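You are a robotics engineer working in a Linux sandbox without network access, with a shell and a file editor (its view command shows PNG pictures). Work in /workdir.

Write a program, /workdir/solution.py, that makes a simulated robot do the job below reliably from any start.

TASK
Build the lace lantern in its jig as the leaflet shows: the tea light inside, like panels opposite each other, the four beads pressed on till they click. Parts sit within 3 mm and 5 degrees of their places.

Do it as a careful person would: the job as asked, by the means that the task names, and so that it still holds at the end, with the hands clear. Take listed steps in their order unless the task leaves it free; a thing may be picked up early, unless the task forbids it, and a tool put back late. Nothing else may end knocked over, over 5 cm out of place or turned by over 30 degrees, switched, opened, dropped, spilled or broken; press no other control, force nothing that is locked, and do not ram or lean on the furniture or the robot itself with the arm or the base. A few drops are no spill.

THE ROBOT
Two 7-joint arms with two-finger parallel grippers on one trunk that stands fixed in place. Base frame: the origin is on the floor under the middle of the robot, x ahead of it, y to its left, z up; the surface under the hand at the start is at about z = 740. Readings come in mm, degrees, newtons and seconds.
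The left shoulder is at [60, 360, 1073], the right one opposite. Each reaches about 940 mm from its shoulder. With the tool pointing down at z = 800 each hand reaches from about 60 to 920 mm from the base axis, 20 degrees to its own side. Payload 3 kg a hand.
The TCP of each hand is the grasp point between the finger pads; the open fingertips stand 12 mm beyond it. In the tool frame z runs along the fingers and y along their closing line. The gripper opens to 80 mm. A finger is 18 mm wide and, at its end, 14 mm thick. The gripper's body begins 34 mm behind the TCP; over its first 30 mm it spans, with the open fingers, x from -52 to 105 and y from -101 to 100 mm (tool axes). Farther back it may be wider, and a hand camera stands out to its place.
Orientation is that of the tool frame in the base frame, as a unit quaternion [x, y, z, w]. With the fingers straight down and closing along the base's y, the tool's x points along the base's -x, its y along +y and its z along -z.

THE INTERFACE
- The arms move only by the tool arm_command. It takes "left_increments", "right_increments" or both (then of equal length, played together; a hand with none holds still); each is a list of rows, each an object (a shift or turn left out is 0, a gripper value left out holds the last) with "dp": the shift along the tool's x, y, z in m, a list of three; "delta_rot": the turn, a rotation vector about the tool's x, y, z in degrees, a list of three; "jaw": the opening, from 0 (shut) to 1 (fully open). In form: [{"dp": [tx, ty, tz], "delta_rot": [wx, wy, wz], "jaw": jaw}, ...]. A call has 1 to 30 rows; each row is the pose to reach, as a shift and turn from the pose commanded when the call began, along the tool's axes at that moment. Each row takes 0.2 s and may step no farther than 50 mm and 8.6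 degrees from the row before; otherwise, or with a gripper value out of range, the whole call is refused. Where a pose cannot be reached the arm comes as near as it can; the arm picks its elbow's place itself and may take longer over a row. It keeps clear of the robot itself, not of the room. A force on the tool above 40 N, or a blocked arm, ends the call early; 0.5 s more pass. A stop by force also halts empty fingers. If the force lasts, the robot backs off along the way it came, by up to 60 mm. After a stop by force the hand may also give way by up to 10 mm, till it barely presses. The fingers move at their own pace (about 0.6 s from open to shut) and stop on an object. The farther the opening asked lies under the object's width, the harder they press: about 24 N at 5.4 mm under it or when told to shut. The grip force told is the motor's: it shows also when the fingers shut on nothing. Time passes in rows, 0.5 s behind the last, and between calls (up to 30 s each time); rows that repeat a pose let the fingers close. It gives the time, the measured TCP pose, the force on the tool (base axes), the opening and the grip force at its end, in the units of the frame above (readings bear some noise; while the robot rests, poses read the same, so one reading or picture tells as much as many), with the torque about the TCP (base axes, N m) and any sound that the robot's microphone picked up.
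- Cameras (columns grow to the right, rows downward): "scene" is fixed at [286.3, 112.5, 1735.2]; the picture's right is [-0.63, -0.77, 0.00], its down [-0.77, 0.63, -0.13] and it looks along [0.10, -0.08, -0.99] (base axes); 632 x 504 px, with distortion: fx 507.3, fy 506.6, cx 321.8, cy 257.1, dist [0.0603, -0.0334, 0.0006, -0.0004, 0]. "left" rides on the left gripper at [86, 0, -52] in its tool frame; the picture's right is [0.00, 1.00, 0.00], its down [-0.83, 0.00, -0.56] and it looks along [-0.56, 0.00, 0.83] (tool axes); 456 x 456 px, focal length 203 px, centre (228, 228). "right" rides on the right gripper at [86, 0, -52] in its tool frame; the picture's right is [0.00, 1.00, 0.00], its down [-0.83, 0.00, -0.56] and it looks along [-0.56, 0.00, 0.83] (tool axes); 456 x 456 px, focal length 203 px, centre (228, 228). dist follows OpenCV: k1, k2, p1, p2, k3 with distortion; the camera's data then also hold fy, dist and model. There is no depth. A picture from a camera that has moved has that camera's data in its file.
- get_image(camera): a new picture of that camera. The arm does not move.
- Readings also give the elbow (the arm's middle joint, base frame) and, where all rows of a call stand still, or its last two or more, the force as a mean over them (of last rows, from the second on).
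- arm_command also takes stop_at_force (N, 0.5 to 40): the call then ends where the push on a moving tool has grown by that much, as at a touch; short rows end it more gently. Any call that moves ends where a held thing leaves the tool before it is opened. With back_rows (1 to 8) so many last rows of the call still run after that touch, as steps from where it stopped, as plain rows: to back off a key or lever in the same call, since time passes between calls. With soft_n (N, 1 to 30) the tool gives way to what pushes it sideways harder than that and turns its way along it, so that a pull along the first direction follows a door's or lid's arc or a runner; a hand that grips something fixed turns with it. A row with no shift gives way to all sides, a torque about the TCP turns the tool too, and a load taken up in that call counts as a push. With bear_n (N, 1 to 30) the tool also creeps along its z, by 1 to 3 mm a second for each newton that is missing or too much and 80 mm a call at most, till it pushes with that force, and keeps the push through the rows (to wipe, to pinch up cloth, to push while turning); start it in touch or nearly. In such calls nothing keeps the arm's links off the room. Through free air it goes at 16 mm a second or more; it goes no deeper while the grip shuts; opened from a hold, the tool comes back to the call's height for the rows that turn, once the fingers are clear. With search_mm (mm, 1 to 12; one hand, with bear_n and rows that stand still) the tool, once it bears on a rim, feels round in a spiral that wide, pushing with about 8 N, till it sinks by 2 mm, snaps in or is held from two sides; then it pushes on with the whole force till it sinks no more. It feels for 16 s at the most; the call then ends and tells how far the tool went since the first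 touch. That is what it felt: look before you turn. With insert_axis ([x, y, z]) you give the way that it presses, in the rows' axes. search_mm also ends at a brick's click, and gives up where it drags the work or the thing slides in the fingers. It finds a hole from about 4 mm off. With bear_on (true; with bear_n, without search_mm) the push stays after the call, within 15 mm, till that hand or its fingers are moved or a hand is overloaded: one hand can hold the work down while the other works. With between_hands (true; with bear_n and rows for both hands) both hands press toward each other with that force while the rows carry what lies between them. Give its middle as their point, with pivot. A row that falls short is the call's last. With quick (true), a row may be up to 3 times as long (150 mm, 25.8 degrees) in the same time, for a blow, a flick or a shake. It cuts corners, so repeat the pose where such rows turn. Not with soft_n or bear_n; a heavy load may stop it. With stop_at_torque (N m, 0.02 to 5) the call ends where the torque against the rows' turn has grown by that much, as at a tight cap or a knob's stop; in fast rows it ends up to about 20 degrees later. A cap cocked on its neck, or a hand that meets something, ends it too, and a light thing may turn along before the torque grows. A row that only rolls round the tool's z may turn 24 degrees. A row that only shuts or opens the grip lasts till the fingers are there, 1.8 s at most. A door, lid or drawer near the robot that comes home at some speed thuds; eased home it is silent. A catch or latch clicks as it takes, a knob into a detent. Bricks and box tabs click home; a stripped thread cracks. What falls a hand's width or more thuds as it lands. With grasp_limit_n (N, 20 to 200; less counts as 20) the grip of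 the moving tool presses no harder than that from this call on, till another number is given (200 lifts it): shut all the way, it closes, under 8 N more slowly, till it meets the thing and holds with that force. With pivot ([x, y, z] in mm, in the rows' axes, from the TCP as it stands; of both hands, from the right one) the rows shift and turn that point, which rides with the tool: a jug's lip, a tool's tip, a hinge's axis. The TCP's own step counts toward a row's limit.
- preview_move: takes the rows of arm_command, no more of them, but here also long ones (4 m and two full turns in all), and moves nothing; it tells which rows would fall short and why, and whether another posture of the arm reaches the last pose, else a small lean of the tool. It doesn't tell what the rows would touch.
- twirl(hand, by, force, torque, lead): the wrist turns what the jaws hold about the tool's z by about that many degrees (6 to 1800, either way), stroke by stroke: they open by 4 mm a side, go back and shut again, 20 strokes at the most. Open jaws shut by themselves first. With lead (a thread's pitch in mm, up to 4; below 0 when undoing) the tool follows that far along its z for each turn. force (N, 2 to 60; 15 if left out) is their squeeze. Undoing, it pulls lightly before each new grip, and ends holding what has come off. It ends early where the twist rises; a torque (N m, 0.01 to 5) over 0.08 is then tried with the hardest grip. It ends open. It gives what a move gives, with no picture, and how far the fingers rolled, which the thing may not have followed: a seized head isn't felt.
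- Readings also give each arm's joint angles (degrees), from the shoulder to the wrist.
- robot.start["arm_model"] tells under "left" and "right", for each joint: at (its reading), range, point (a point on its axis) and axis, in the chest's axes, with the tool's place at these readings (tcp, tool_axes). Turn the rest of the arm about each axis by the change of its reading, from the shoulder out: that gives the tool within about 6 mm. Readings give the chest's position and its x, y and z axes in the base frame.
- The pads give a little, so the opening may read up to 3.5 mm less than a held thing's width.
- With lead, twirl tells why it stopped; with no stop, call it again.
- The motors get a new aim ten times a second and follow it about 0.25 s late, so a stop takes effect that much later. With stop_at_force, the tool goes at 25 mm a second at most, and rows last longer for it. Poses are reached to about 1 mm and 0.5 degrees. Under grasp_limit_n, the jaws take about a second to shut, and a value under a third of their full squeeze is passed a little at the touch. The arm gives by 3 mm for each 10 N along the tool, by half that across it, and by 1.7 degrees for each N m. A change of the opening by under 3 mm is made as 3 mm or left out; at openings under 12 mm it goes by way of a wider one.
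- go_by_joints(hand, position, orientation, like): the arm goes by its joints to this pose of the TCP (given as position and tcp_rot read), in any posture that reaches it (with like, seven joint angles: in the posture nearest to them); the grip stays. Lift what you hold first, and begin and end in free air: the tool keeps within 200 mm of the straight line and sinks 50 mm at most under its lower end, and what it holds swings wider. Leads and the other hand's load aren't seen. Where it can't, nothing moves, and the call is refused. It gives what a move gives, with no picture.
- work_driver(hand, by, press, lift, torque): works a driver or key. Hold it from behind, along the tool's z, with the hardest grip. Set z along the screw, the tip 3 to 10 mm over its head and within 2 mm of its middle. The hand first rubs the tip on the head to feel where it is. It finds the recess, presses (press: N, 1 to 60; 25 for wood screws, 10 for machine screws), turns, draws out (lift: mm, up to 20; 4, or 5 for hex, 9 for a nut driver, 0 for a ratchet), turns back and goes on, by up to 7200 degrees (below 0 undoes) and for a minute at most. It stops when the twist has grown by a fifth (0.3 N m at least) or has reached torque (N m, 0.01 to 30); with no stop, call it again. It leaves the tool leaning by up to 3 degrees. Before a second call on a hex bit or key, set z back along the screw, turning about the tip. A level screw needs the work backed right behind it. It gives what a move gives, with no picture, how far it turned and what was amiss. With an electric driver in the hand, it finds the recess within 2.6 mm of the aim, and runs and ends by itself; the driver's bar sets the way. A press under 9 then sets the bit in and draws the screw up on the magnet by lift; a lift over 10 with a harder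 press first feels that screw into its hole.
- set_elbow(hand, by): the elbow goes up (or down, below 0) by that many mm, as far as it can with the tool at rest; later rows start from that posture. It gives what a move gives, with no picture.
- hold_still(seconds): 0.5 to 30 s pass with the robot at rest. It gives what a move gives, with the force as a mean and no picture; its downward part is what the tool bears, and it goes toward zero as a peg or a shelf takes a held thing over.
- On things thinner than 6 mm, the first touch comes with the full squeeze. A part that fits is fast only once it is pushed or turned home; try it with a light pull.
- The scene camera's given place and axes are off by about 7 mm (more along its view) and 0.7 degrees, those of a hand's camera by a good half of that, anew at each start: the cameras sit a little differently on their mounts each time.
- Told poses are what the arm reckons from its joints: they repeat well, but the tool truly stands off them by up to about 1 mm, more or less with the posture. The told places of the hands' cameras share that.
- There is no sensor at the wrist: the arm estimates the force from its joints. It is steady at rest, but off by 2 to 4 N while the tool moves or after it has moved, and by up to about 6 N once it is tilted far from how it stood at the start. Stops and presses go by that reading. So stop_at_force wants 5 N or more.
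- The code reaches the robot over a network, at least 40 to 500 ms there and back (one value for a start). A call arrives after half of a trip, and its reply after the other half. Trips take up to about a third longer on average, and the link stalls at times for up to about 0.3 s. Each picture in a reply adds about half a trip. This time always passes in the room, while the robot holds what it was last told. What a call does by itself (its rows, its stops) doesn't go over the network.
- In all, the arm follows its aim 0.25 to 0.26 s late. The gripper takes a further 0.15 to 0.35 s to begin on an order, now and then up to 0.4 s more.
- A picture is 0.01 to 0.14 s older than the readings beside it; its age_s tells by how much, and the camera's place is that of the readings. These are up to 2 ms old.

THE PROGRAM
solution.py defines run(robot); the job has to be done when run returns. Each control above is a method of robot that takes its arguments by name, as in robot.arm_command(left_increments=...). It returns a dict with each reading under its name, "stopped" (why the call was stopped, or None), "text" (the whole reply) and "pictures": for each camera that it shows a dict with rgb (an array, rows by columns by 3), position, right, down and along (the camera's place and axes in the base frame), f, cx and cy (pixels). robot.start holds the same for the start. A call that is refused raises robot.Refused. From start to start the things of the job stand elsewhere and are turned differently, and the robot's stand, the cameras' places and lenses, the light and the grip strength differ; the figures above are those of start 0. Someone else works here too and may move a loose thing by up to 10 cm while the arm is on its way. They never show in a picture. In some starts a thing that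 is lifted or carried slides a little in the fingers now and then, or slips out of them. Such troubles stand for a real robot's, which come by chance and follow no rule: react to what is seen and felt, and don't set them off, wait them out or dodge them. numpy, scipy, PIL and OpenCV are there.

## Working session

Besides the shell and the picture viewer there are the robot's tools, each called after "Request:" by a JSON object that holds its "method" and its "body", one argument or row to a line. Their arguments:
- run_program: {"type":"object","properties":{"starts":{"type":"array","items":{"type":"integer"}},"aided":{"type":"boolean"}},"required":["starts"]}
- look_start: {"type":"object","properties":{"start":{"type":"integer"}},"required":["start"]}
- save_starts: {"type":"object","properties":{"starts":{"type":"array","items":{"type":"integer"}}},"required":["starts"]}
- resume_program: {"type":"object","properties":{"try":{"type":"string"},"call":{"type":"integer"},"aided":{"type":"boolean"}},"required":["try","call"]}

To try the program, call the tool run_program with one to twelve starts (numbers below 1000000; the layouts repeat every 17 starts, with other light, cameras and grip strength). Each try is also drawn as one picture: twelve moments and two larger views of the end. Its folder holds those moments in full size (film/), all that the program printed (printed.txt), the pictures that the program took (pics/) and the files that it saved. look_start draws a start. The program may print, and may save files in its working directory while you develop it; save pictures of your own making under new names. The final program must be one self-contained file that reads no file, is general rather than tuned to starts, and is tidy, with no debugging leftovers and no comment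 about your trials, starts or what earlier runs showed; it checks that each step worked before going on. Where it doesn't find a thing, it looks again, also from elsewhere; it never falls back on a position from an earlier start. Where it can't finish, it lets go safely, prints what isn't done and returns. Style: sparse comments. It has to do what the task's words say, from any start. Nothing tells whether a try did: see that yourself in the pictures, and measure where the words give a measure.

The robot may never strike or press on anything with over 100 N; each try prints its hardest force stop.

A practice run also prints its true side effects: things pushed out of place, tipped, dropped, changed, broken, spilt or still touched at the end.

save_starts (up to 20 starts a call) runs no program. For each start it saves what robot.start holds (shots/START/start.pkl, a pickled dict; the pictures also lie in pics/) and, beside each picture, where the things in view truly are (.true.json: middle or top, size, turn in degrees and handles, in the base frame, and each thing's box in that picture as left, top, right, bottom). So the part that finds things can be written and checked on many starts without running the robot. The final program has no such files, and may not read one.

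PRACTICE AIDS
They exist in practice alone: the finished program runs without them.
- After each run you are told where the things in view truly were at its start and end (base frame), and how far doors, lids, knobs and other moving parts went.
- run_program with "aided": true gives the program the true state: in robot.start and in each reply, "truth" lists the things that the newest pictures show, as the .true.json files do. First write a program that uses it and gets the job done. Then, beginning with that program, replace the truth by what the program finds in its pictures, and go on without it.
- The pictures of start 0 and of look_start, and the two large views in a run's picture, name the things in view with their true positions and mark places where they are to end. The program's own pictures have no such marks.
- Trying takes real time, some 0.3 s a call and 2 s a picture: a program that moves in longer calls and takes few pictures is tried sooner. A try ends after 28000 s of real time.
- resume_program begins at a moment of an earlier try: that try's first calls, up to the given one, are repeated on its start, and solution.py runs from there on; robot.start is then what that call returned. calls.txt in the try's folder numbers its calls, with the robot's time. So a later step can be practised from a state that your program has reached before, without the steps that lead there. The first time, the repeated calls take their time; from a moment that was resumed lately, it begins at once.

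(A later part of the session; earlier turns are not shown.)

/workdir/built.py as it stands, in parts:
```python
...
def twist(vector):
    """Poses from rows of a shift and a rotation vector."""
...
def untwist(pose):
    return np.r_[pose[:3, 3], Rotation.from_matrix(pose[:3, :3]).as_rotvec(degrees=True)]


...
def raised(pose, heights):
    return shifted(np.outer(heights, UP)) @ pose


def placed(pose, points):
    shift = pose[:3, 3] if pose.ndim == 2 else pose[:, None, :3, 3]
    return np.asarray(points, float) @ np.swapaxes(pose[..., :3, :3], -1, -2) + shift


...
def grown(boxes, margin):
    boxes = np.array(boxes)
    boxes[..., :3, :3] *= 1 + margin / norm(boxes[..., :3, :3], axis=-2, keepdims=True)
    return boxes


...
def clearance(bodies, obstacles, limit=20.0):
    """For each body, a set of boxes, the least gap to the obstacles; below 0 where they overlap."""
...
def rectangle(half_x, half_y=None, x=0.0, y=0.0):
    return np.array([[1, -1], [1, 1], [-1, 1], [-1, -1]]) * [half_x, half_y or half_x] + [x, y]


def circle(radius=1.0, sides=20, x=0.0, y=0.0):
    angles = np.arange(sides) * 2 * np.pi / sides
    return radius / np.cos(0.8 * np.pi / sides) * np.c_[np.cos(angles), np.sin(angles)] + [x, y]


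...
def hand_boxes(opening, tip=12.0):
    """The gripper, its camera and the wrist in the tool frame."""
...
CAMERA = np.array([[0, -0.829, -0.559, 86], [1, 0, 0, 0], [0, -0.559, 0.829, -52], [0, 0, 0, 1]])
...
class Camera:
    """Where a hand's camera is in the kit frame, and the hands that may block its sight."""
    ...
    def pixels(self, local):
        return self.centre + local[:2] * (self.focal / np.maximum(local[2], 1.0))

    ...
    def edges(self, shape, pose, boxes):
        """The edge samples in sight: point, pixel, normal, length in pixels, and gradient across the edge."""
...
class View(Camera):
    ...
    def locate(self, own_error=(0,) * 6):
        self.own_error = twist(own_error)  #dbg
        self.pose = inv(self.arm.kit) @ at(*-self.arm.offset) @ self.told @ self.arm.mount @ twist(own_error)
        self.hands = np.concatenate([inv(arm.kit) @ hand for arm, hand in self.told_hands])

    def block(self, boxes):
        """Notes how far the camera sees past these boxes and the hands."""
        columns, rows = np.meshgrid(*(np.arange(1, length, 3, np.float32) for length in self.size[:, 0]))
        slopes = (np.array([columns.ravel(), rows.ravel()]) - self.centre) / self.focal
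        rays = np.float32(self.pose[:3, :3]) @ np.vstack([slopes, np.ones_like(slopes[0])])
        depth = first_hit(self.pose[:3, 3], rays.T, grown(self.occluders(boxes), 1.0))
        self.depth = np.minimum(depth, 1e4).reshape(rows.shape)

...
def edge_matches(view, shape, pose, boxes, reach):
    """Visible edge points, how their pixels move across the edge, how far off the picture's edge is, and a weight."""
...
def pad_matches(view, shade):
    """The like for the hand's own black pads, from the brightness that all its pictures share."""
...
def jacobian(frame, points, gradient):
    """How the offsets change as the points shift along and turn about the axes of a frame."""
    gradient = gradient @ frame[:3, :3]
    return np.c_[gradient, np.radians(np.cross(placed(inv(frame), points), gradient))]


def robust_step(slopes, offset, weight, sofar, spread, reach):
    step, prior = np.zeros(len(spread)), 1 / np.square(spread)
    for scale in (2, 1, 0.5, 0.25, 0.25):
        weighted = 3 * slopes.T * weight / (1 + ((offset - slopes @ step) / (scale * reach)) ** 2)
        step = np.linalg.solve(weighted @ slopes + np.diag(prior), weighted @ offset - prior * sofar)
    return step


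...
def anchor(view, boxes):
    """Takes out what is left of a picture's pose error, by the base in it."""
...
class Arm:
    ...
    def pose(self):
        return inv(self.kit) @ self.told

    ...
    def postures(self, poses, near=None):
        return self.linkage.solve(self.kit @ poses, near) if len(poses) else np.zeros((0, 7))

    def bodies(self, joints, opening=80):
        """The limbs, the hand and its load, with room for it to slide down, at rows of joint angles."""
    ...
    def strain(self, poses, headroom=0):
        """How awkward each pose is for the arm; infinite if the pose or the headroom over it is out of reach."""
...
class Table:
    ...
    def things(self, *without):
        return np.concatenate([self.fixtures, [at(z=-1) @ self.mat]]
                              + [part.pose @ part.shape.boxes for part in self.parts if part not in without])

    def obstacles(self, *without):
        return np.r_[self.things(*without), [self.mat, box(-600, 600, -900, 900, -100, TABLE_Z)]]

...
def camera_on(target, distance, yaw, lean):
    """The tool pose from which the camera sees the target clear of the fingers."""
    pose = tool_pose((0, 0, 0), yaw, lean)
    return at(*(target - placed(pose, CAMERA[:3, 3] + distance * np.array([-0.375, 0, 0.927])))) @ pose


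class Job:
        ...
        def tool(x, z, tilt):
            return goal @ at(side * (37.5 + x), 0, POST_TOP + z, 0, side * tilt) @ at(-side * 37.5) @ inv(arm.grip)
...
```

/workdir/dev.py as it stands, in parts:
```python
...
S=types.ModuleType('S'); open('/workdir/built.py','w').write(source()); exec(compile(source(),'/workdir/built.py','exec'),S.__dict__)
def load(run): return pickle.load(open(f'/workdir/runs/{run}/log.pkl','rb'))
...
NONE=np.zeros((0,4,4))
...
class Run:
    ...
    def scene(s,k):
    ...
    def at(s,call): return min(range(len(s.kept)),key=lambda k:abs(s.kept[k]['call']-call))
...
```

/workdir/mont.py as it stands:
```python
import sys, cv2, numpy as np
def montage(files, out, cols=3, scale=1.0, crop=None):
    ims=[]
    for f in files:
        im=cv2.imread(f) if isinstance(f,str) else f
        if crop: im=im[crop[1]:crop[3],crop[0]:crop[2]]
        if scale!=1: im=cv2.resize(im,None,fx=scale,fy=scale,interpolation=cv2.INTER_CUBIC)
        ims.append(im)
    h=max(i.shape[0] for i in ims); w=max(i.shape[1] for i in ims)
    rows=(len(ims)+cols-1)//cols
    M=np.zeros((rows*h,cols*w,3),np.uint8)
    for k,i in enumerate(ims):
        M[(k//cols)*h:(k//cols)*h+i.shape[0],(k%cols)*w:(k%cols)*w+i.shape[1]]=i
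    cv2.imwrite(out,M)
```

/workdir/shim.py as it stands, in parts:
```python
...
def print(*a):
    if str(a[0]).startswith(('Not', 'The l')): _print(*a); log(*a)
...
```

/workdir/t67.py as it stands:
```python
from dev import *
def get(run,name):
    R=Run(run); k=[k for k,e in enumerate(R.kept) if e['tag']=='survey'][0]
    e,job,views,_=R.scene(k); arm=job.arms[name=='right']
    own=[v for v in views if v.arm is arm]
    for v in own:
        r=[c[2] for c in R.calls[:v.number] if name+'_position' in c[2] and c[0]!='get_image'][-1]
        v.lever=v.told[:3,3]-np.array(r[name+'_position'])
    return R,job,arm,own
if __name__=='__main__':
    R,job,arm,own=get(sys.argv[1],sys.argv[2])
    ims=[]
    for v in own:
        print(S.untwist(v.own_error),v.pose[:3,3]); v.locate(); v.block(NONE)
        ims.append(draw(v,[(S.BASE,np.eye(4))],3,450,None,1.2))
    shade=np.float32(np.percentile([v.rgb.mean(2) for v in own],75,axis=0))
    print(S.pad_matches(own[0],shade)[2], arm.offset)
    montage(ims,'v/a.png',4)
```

```bash
cd /workdir; cat > t69.py <<'E'
from dev import *
from t67 import get
ims=[]
for run,h in (('038_start143','left'),('034_start105','right'),('037_start131','left'),('035_start120','right'),('038_start143','right'),('038_start140','left'),('038_start141','left'),('038_start142','right')):
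    R,job,arm,own=get(run,h)
    rel=[]
    for v in own:
        r=[c[2] for c in R.calls[:v.number] if h+'_position' in c[2] and c[0]!='get_image'][-1]
        T=S.at(*r[h+'_position']); T[:3,:3]=S.Rotation.from_quat(r[h+'_tcp_rot']).as_matrix()
        rel.append(S.untwist(S.inv(S.CAMERA)@S.inv(T)@S.at(*-arm.offset)@v.told))
        w=r[h+'_gripper_width']
    rel=np.array(rel); print(run,h,rel.mean(0),rel.std(0),w)
    shade=np.float32(np.percentile([v.rgb.mean(2) for v in own],75,axis=0))
    v=own[0]; px=v.pixels(S.placed(S.inv(S.CAMERA@arm.mount),S.PADS).T).T
    im=cv2.cvtColor(np.uint8(np.clip(shade*1.5,0,255)),cv2.COLOR_GRAY2BGR); im=cv2.resize(im,None,fx=2,fy=2)
    for p in px:
        c=tuple(np.int32(p*2+1)); cv2.circle(im,c,2,(0,255,0),-1); cv2.rectangle(im,(c[0]-72,c[1]-72),(c[0]+72,c[1]+72),(0,255,255),1)
    y=int(px[0,1]*2); ims.append(im[y-130:y+130,130:782])
montage(ims,'v/a.png',2)
E
python3 t69.py
```

```text
038_start143 left [ 0.1  -0.38 -0.32 -0.18 -0.05 -0.04] [0.21 0.17 0.26 0.05 0.06 0.09] 80.1
034_start105 right [ 0.18 -0.5  -0.07 -0.24 -0.02 -0.03] [0.11 0.21 0.22 0.08 0.08 0.07] 80.0
037_start131 left [-0.29 -2.71 -0.11 -0.21  0.02 -0.05] [0.3  0.25 0.22 0.07 0.09 0.08] 80.0
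035_start120 right [ 0.07 -2.83 -0.4  -0.23 -0.05 -0.08] [0.18 0.15 0.1  0.07 0.08 0.04] 79.9
038_start143 right [ 0.   -0.15  0.2  -0.18 -0.05  0.02] [0.16 0.23 0.27 0.07 0.05 0.08] 80.1
038_start140 left [-0.04 -0.23 -0.05 -0.23 -0.01 -0.02] [0.21 0.29 0.13 0.06 0.06 0.05] 80.1
038_start141 left [ 0.05 -0.28 -0.07 -0.25 -0.04 -0.07] [0.27 0.16 0.32 0.06 0.07 0.06] 80.0
038_start142 right [ 0.14 -0.5   0.02 -0.22  0.01  0.01] [0.19 0.18 0.13 0.03 0.05 0.07] 80.0
```

View /workdir/v/a.png

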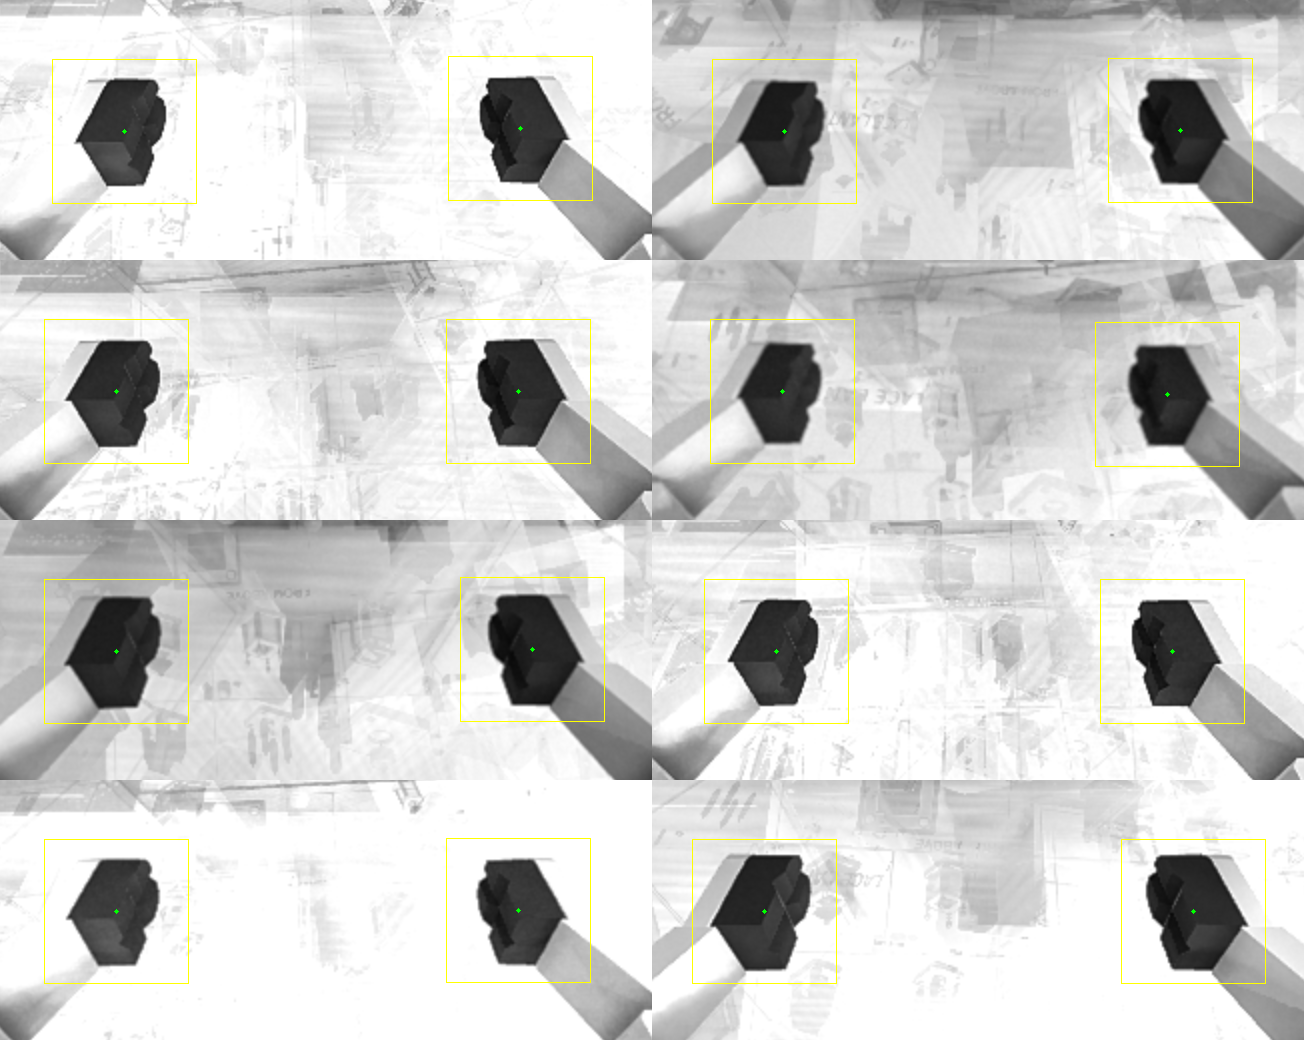

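```bash
cd /workdir; cat > t70.py <<'E'
from dev import *
from t67 import get
out=[]
for d in sorted(glob.glob('runs/03[234578]_*')):
  for h in('left','right'):
    try: R,job,arm,own=get(d[5:],h)
    except Exception as ex: print(d,ex); continue
    rel=[]
    for v in own:
        r=[c[2] for c in R.calls[:v.number] if h+'_position' in c[2] and c[0]!='get_image'][-1]
        T=S.at(*r[h+'_position']); T[:3,:3]=S.Rotation.from_quat(r[h+'_tcp_rot']).as_matrix()
        rel.append(S.untwist(S.inv(S.CAMERA)@S.inv(T)@S.at(*-arm.offset)@v.told))
    rel=np.mean(rel,0)
    shade=np.float32(np.percentile([v.rgb.mean(2) for v in own],75,axis=0))
    for _ in range(1):
        px=own[0].pixels(S.placed(S.inv(S.CAMERA@arm.mount),S.PADS).T).T+S.pad_matches(own[0],shade)[2].reshape(2,2)
    kit,change=arm.kit.copy(),np.r_[np.zeros(6),S.untwist(arm.mount)]
    for v in own: v.locate(); v.block(NONE)
    for reach in (3,2,1.5,1.5):
        rows=[]
        for v in own:
            P,g,o,w=S.edge_matches(v,S.BASE,np.eye(4),NONE,reach)
            rows.append((np.c_[S.jacobian(np.eye(4),P,g),-S.jacobian(v.pose,P,g)],o,w))
        change+=S.robust_step(*map(np.concatenate,zip(*rows)),change,[20,20,20,.02,.02,5]+[5]*3+[0.6]*3,reach)
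        arm.kit,arm.mount=kit@S.twist(change[:6]),S.twist(change[6:])
        for v in own: v.locate()
    for v in own: S.anchor(v,NONE)
    r=np.sqrt(np.mean([np.linalg.norm(v.own_error[:3,3])**2 for v in own]))
    out.append((d[5:],h,rel,arm.mount,px,r,S.untwist(arm.kit),own[0].centre[:,0]))
pickle.dump(out,open('pads70.pkl','wb'))
for o in out:
    if np.abs(o[2][:3]-[0,-.3,0]).max()>0.8 or np.abs(o[2][3:]-[-.22,0,0]).max()>0.2: print(o[0],o[1],o[2],int(o[0].split('start')[1])%17)
print(len(out))
E
time python3 t70.py
```

```text
032_start66 left [-0.1  -0.43  1.23 -0.16  0.07 -0.03] 15
033_start106 right [-0.04 -1.55 -0.16 -0.2   0.02 -0.06] 4
035_start120 right [ 0.07 -2.83 -0.4  -0.23 -0.05 -0.08] 1
037_start131 left [-0.29 -2.71 -0.11 -0.21  0.02 -0.05] 12
112
real	0m34.614s
user	0m33.400s
sys	0m0.782s
```

```bash
cd /workdir; cat > t71.py <<'E'
from dev import *
from scipy.optimize import least_squares
out=pickle.load(open('pads70.pkl','rb'))
def res(p,use=True):
    P=np.array([[p[0],-p[1],p[2]],[p[0],p[1],p[2]]]); r=[]
    for n,h,rel,mount,px,rr,kit,c in out:
        L=S.placed(S.inv(S.CAMERA@(S.twist(rel) if use else np.eye(4))@mount),P)
        r.append((c+203.4*L[:,:2]/L[:,2:]-px).ravel())
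    return np.array(r)
for use in (False,True):
    s=least_squares(lambda p:res(p,use).ravel(),[-.6,45.4,3.1],loss='soft_l1'); r=res(s.x,use)
    print(use,s.x,r.std(0),np.percentile(np.abs(r).max(1),[50,90,97,100]))
    s=least_squares(lambda p:res([p[0],p[1],3.1],use).ravel(),[-.6,45.4],loss='soft_l1'); r=res([*s.x,3.1],use); print('  z fixed',s.x,r.std(0))
for k in np.argsort(-np.abs(r).max(1))[:8]: print(out[k][0],out[k][1],r[k],round(out[k][5],2),out[k][6])
print(np.percentile([o[5] for o in out],[50,90,97,100]))
E
python3 t71.py
cat > t72.py <<'E'
from dev import *
for run,call in (('038_start147',239),('038_start138',298),('038_start143',249)):
    R=Run(run); e,job,views,part=R.scene(R.at(call)); arm,holder=job.arms
    for a,idle in (job.arms,job.arms[::-1]): a.bounds=np.r_[S.WALLS,S.grown(idle.bodies(idle.postures(idle.home[None]))[0],15)]
    holder.load,holder.grip=part,e['grip']; tool=holder.pose; part.pose=tool@holder.grip
    end=S.at(z=-part.pose[2,3])@tool; obstacles=job.table.obstacles(part)
    target=S.placed(0.7*part.pose+0.3*end@holder.grip,part.shape.middle/2)
    opts=[(yaw,d,l) for yaw in range(-15,136,15) for d,l in ((240,45),(270,30),(290,48),(320,32),(380,25),(270,15),(330,10))]
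    poses=np.array([S.camera_on(target,d,-yaw*arm.side,l) for yaw,d,l in opts])
    st=arm.strain(poses)
    descent=S.raised(end,np.linspace(0,(tool-end)[2,3]+10,3)); busy=holder.bodies(holder.postures(descent,holder.joints),50).reshape(-1,4,4)
    J=arm.postures(poses); bodies=arm.bodies(np.nan_to_num(J)); c1=S.clearance(bodies,busy,60.); c2=S.clearance(bodies,obstacles)
    print(run,arm.kit[:3,3],target)
    row={}
    for o,p,s,a,b,j in zip(opts,poses,st,c1,c2,J):
        cam=S.Camera(p@S.CAMERA,np.r_[tool@S.hand_boxes(holder.opening),p@S.hand_boxes(80)])
        P,_,_,L,g=cam.edges(part.shape,part.pose,job.table.things(part)); sl=S.jacobian(tool,P,g)[:,[0,2,4]]
        m=np.linalg.slogdet(sl.T*L@sl+np.eye(3))[1]
        row.setdefault(o[0],[]).append(f"{m:5.1f}{'R' if np.isnan(j[0]) else 'S' if np.isinf(s) else ' '}{'B' if a<53 and not np.isnan(j[0]) else ' '}{'O' if b<18 and not np.isnan(j[0]) else ' '}")
    for y,r in row.items(): print(f'{y:4d}',*r)
E
python3 t72.py
```

```text
False [-0.86 45.48  3.39] [1.15 1.24 1.18 1.2 ] [1.05 2.92 4.82 5.27]
  z fixed [-0.4  45.23] [1.14 1.25 1.19 1.21]
True [ 0.34 44.94  2.54] [1.16 1.16 1.18 1.1 ] [1.18 2.62 4.02 5.43]
  z fixed [-0.55 45.42] [1.17 1.15 1.18 1.09]
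038_start143 left [ 5.38 -0.16 -0.77 -1.66] 0.68 [452.39 -13.94 769.18   0.     0.    -0.07]
034_start105 right [0.76 2.83 5.   2.17] 0.6 [553.98  34.71 763.63   0.01  -0.     0.02]
033_start105 right [1.33 1.41 4.32 0.66] 0.61 [553.9   34.59 763.98   0.    -0.    -0.01]
032_start67 left [-4.05  1.31 -1.2   2.21] 0.24 [504.76  34.57 765.07  -0.01   0.    -0.  ]
033_start101 left [-3.93 -2.91 -2.52 -1.48] 0.63 [505.1   34.16 765.49  -0.01  -0.    -0.19]
033_start107 right [1.47 1.79 3.65 0.53] 0.34 [455.08 -65.17 765.41   0.    -0.    -0.06]
032_start61 left [-3.44 -0.83 -1.31 -0.08] 0.52 [454.82 -14.61 763.39  -0.    -0.     0.14]
037_start128 right [-0.43  3.19  1.46  2.8 ] 0.17 [453.54 -15.31 765.36   0.    -0.    -0.02]
[0.2  0.33 0.58 0.68]
038_start147 [553.59 -15.1  765.37] [ 42.51  -0.39 115.03]
 -15  14.0R    13.1 B   12.1R    11.2 B    9.1 B   11.5 B    8.9 B 
   0  13.4 B   11.2 B   11.5R     9.4 B    6.2 B    0.0 B    0.0 B 
  15  14.0 B   13.1 B   12.2R    11.2 B    8.9 B   11.5 B    8.4 B 
  30  13.7 B   12.9 B   11.7 B   11.1 B    9.0 B   12.3 B    9.2 B 
  45  12.8 B   12.3 B   10.9R    10.3 B    8.3 B   12.0 B    7.5 B 
  60  11.4 B   10.8 B    9.4 B    8.9 B    6.9 B   10.4 B    6.8 B 
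  75   8.6 B    8.0 B    6.7      6.1 B    4.3      7.5 B    4.6 B 
  90   2.4 B    3.0 B    1.5      2.0      1.1      3.1 B    2.0 B 
 105   8.6 B    8.0 B    6.7      6.2 B    4.4      7.6 B    4.7 B 
 120  11.4 B   10.8 B    9.4 B    8.9 B    6.9 B   10.4 B    6.9 B 
 135  12.9 B   12.3 B   11.0 B   10.4 B    8.3 B   12.0 B    7.6 B 
038_start138 [603.9   35.72 765.07] [-41.78   0.35 115.06]
 -15  14.0R    13.1 B   12.2R    11.2 B    8.9 B   11.5 B    8.4 B 
   0  13.4 B   11.1 B   11.6R     9.3 B    6.2 B    0.0 B    0.0 B 
  15  14.0 B   13.1 B   12.1R    11.2 B    8.9 B   11.5 B    8.4 B 
  30  13.7 B   13.0 B   11.8R    11.1 B    9.1 B   12.3 B    9.2 B 
  45  12.9 B   12.3 B   11.0 B   10.4 B    8.3 B   12.0 B    7.6 B 
  60  11.4 B   10.8 B    9.4 B    8.9 B    6.9 B   10.4 B    6.9 B 
  75   8.6 B    8.1 B    6.7      6.2 B    4.4      7.6 B    4.7 B 
  90   2.5 B    3.0 B    1.5      2.0      1.1      3.1 B    2.0 B 
 105   8.5 B    8.0 B    6.7      6.1 B    4.3      7.5 B    4.6 B 
 120  11.4 B   10.8 B    9.4 B    8.8 B    6.9 B   10.3 B    6.8 B 
 135  12.8 B   12.2 B   10.9 B   10.3 B    8.3 B   12.0 B    7.5 B 
038_start143 [452.46 -13.72 767.56] [-42.36  -0.37 115.  ]
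 -15  14.0R    13.1 B   12.2R    11.2 B    8.9 B   11.0 B    8.4 B 
   0  13.4R    11.1 B   11.5R     9.3 B    6.2 B    0.0 B    0.0 B 
  15  14.0 B   13.1 B   12.1 B   11.2SB    8.9SB   11.5 B    8.9 B 
  30  13.7 B   12.9 B   11.8R    11.1SB    9.0SB   12.4 B    9.2 B 
  45  12.9R    12.3 B   10.9R    10.4R     8.3R    12.0 B    7.7 B 
  60  11.4 B   10.8 B    9.4R     8.9R     6.9SB   10.4 B    6.9 B 
  75   8.6 B    8.1 B    6.7R     6.2 B    4.4      7.6 B    4.7 B 
  90   2.4 B    3.0 B    1.5      2.0      1.1      3.1 B    2.0 B 
 105   8.6 B    8.0 B    6.7      6.2 B    4.3      7.5 B    4.6 B 
 120  11.4 B   10.8 B    9.4      8.8 B    6.9 B   10.4 B    6.8 B 
 135  12.8 B   12.2 B   10.9 B   10.3 B    8.3 B   12.0 B    7.7 B 
```

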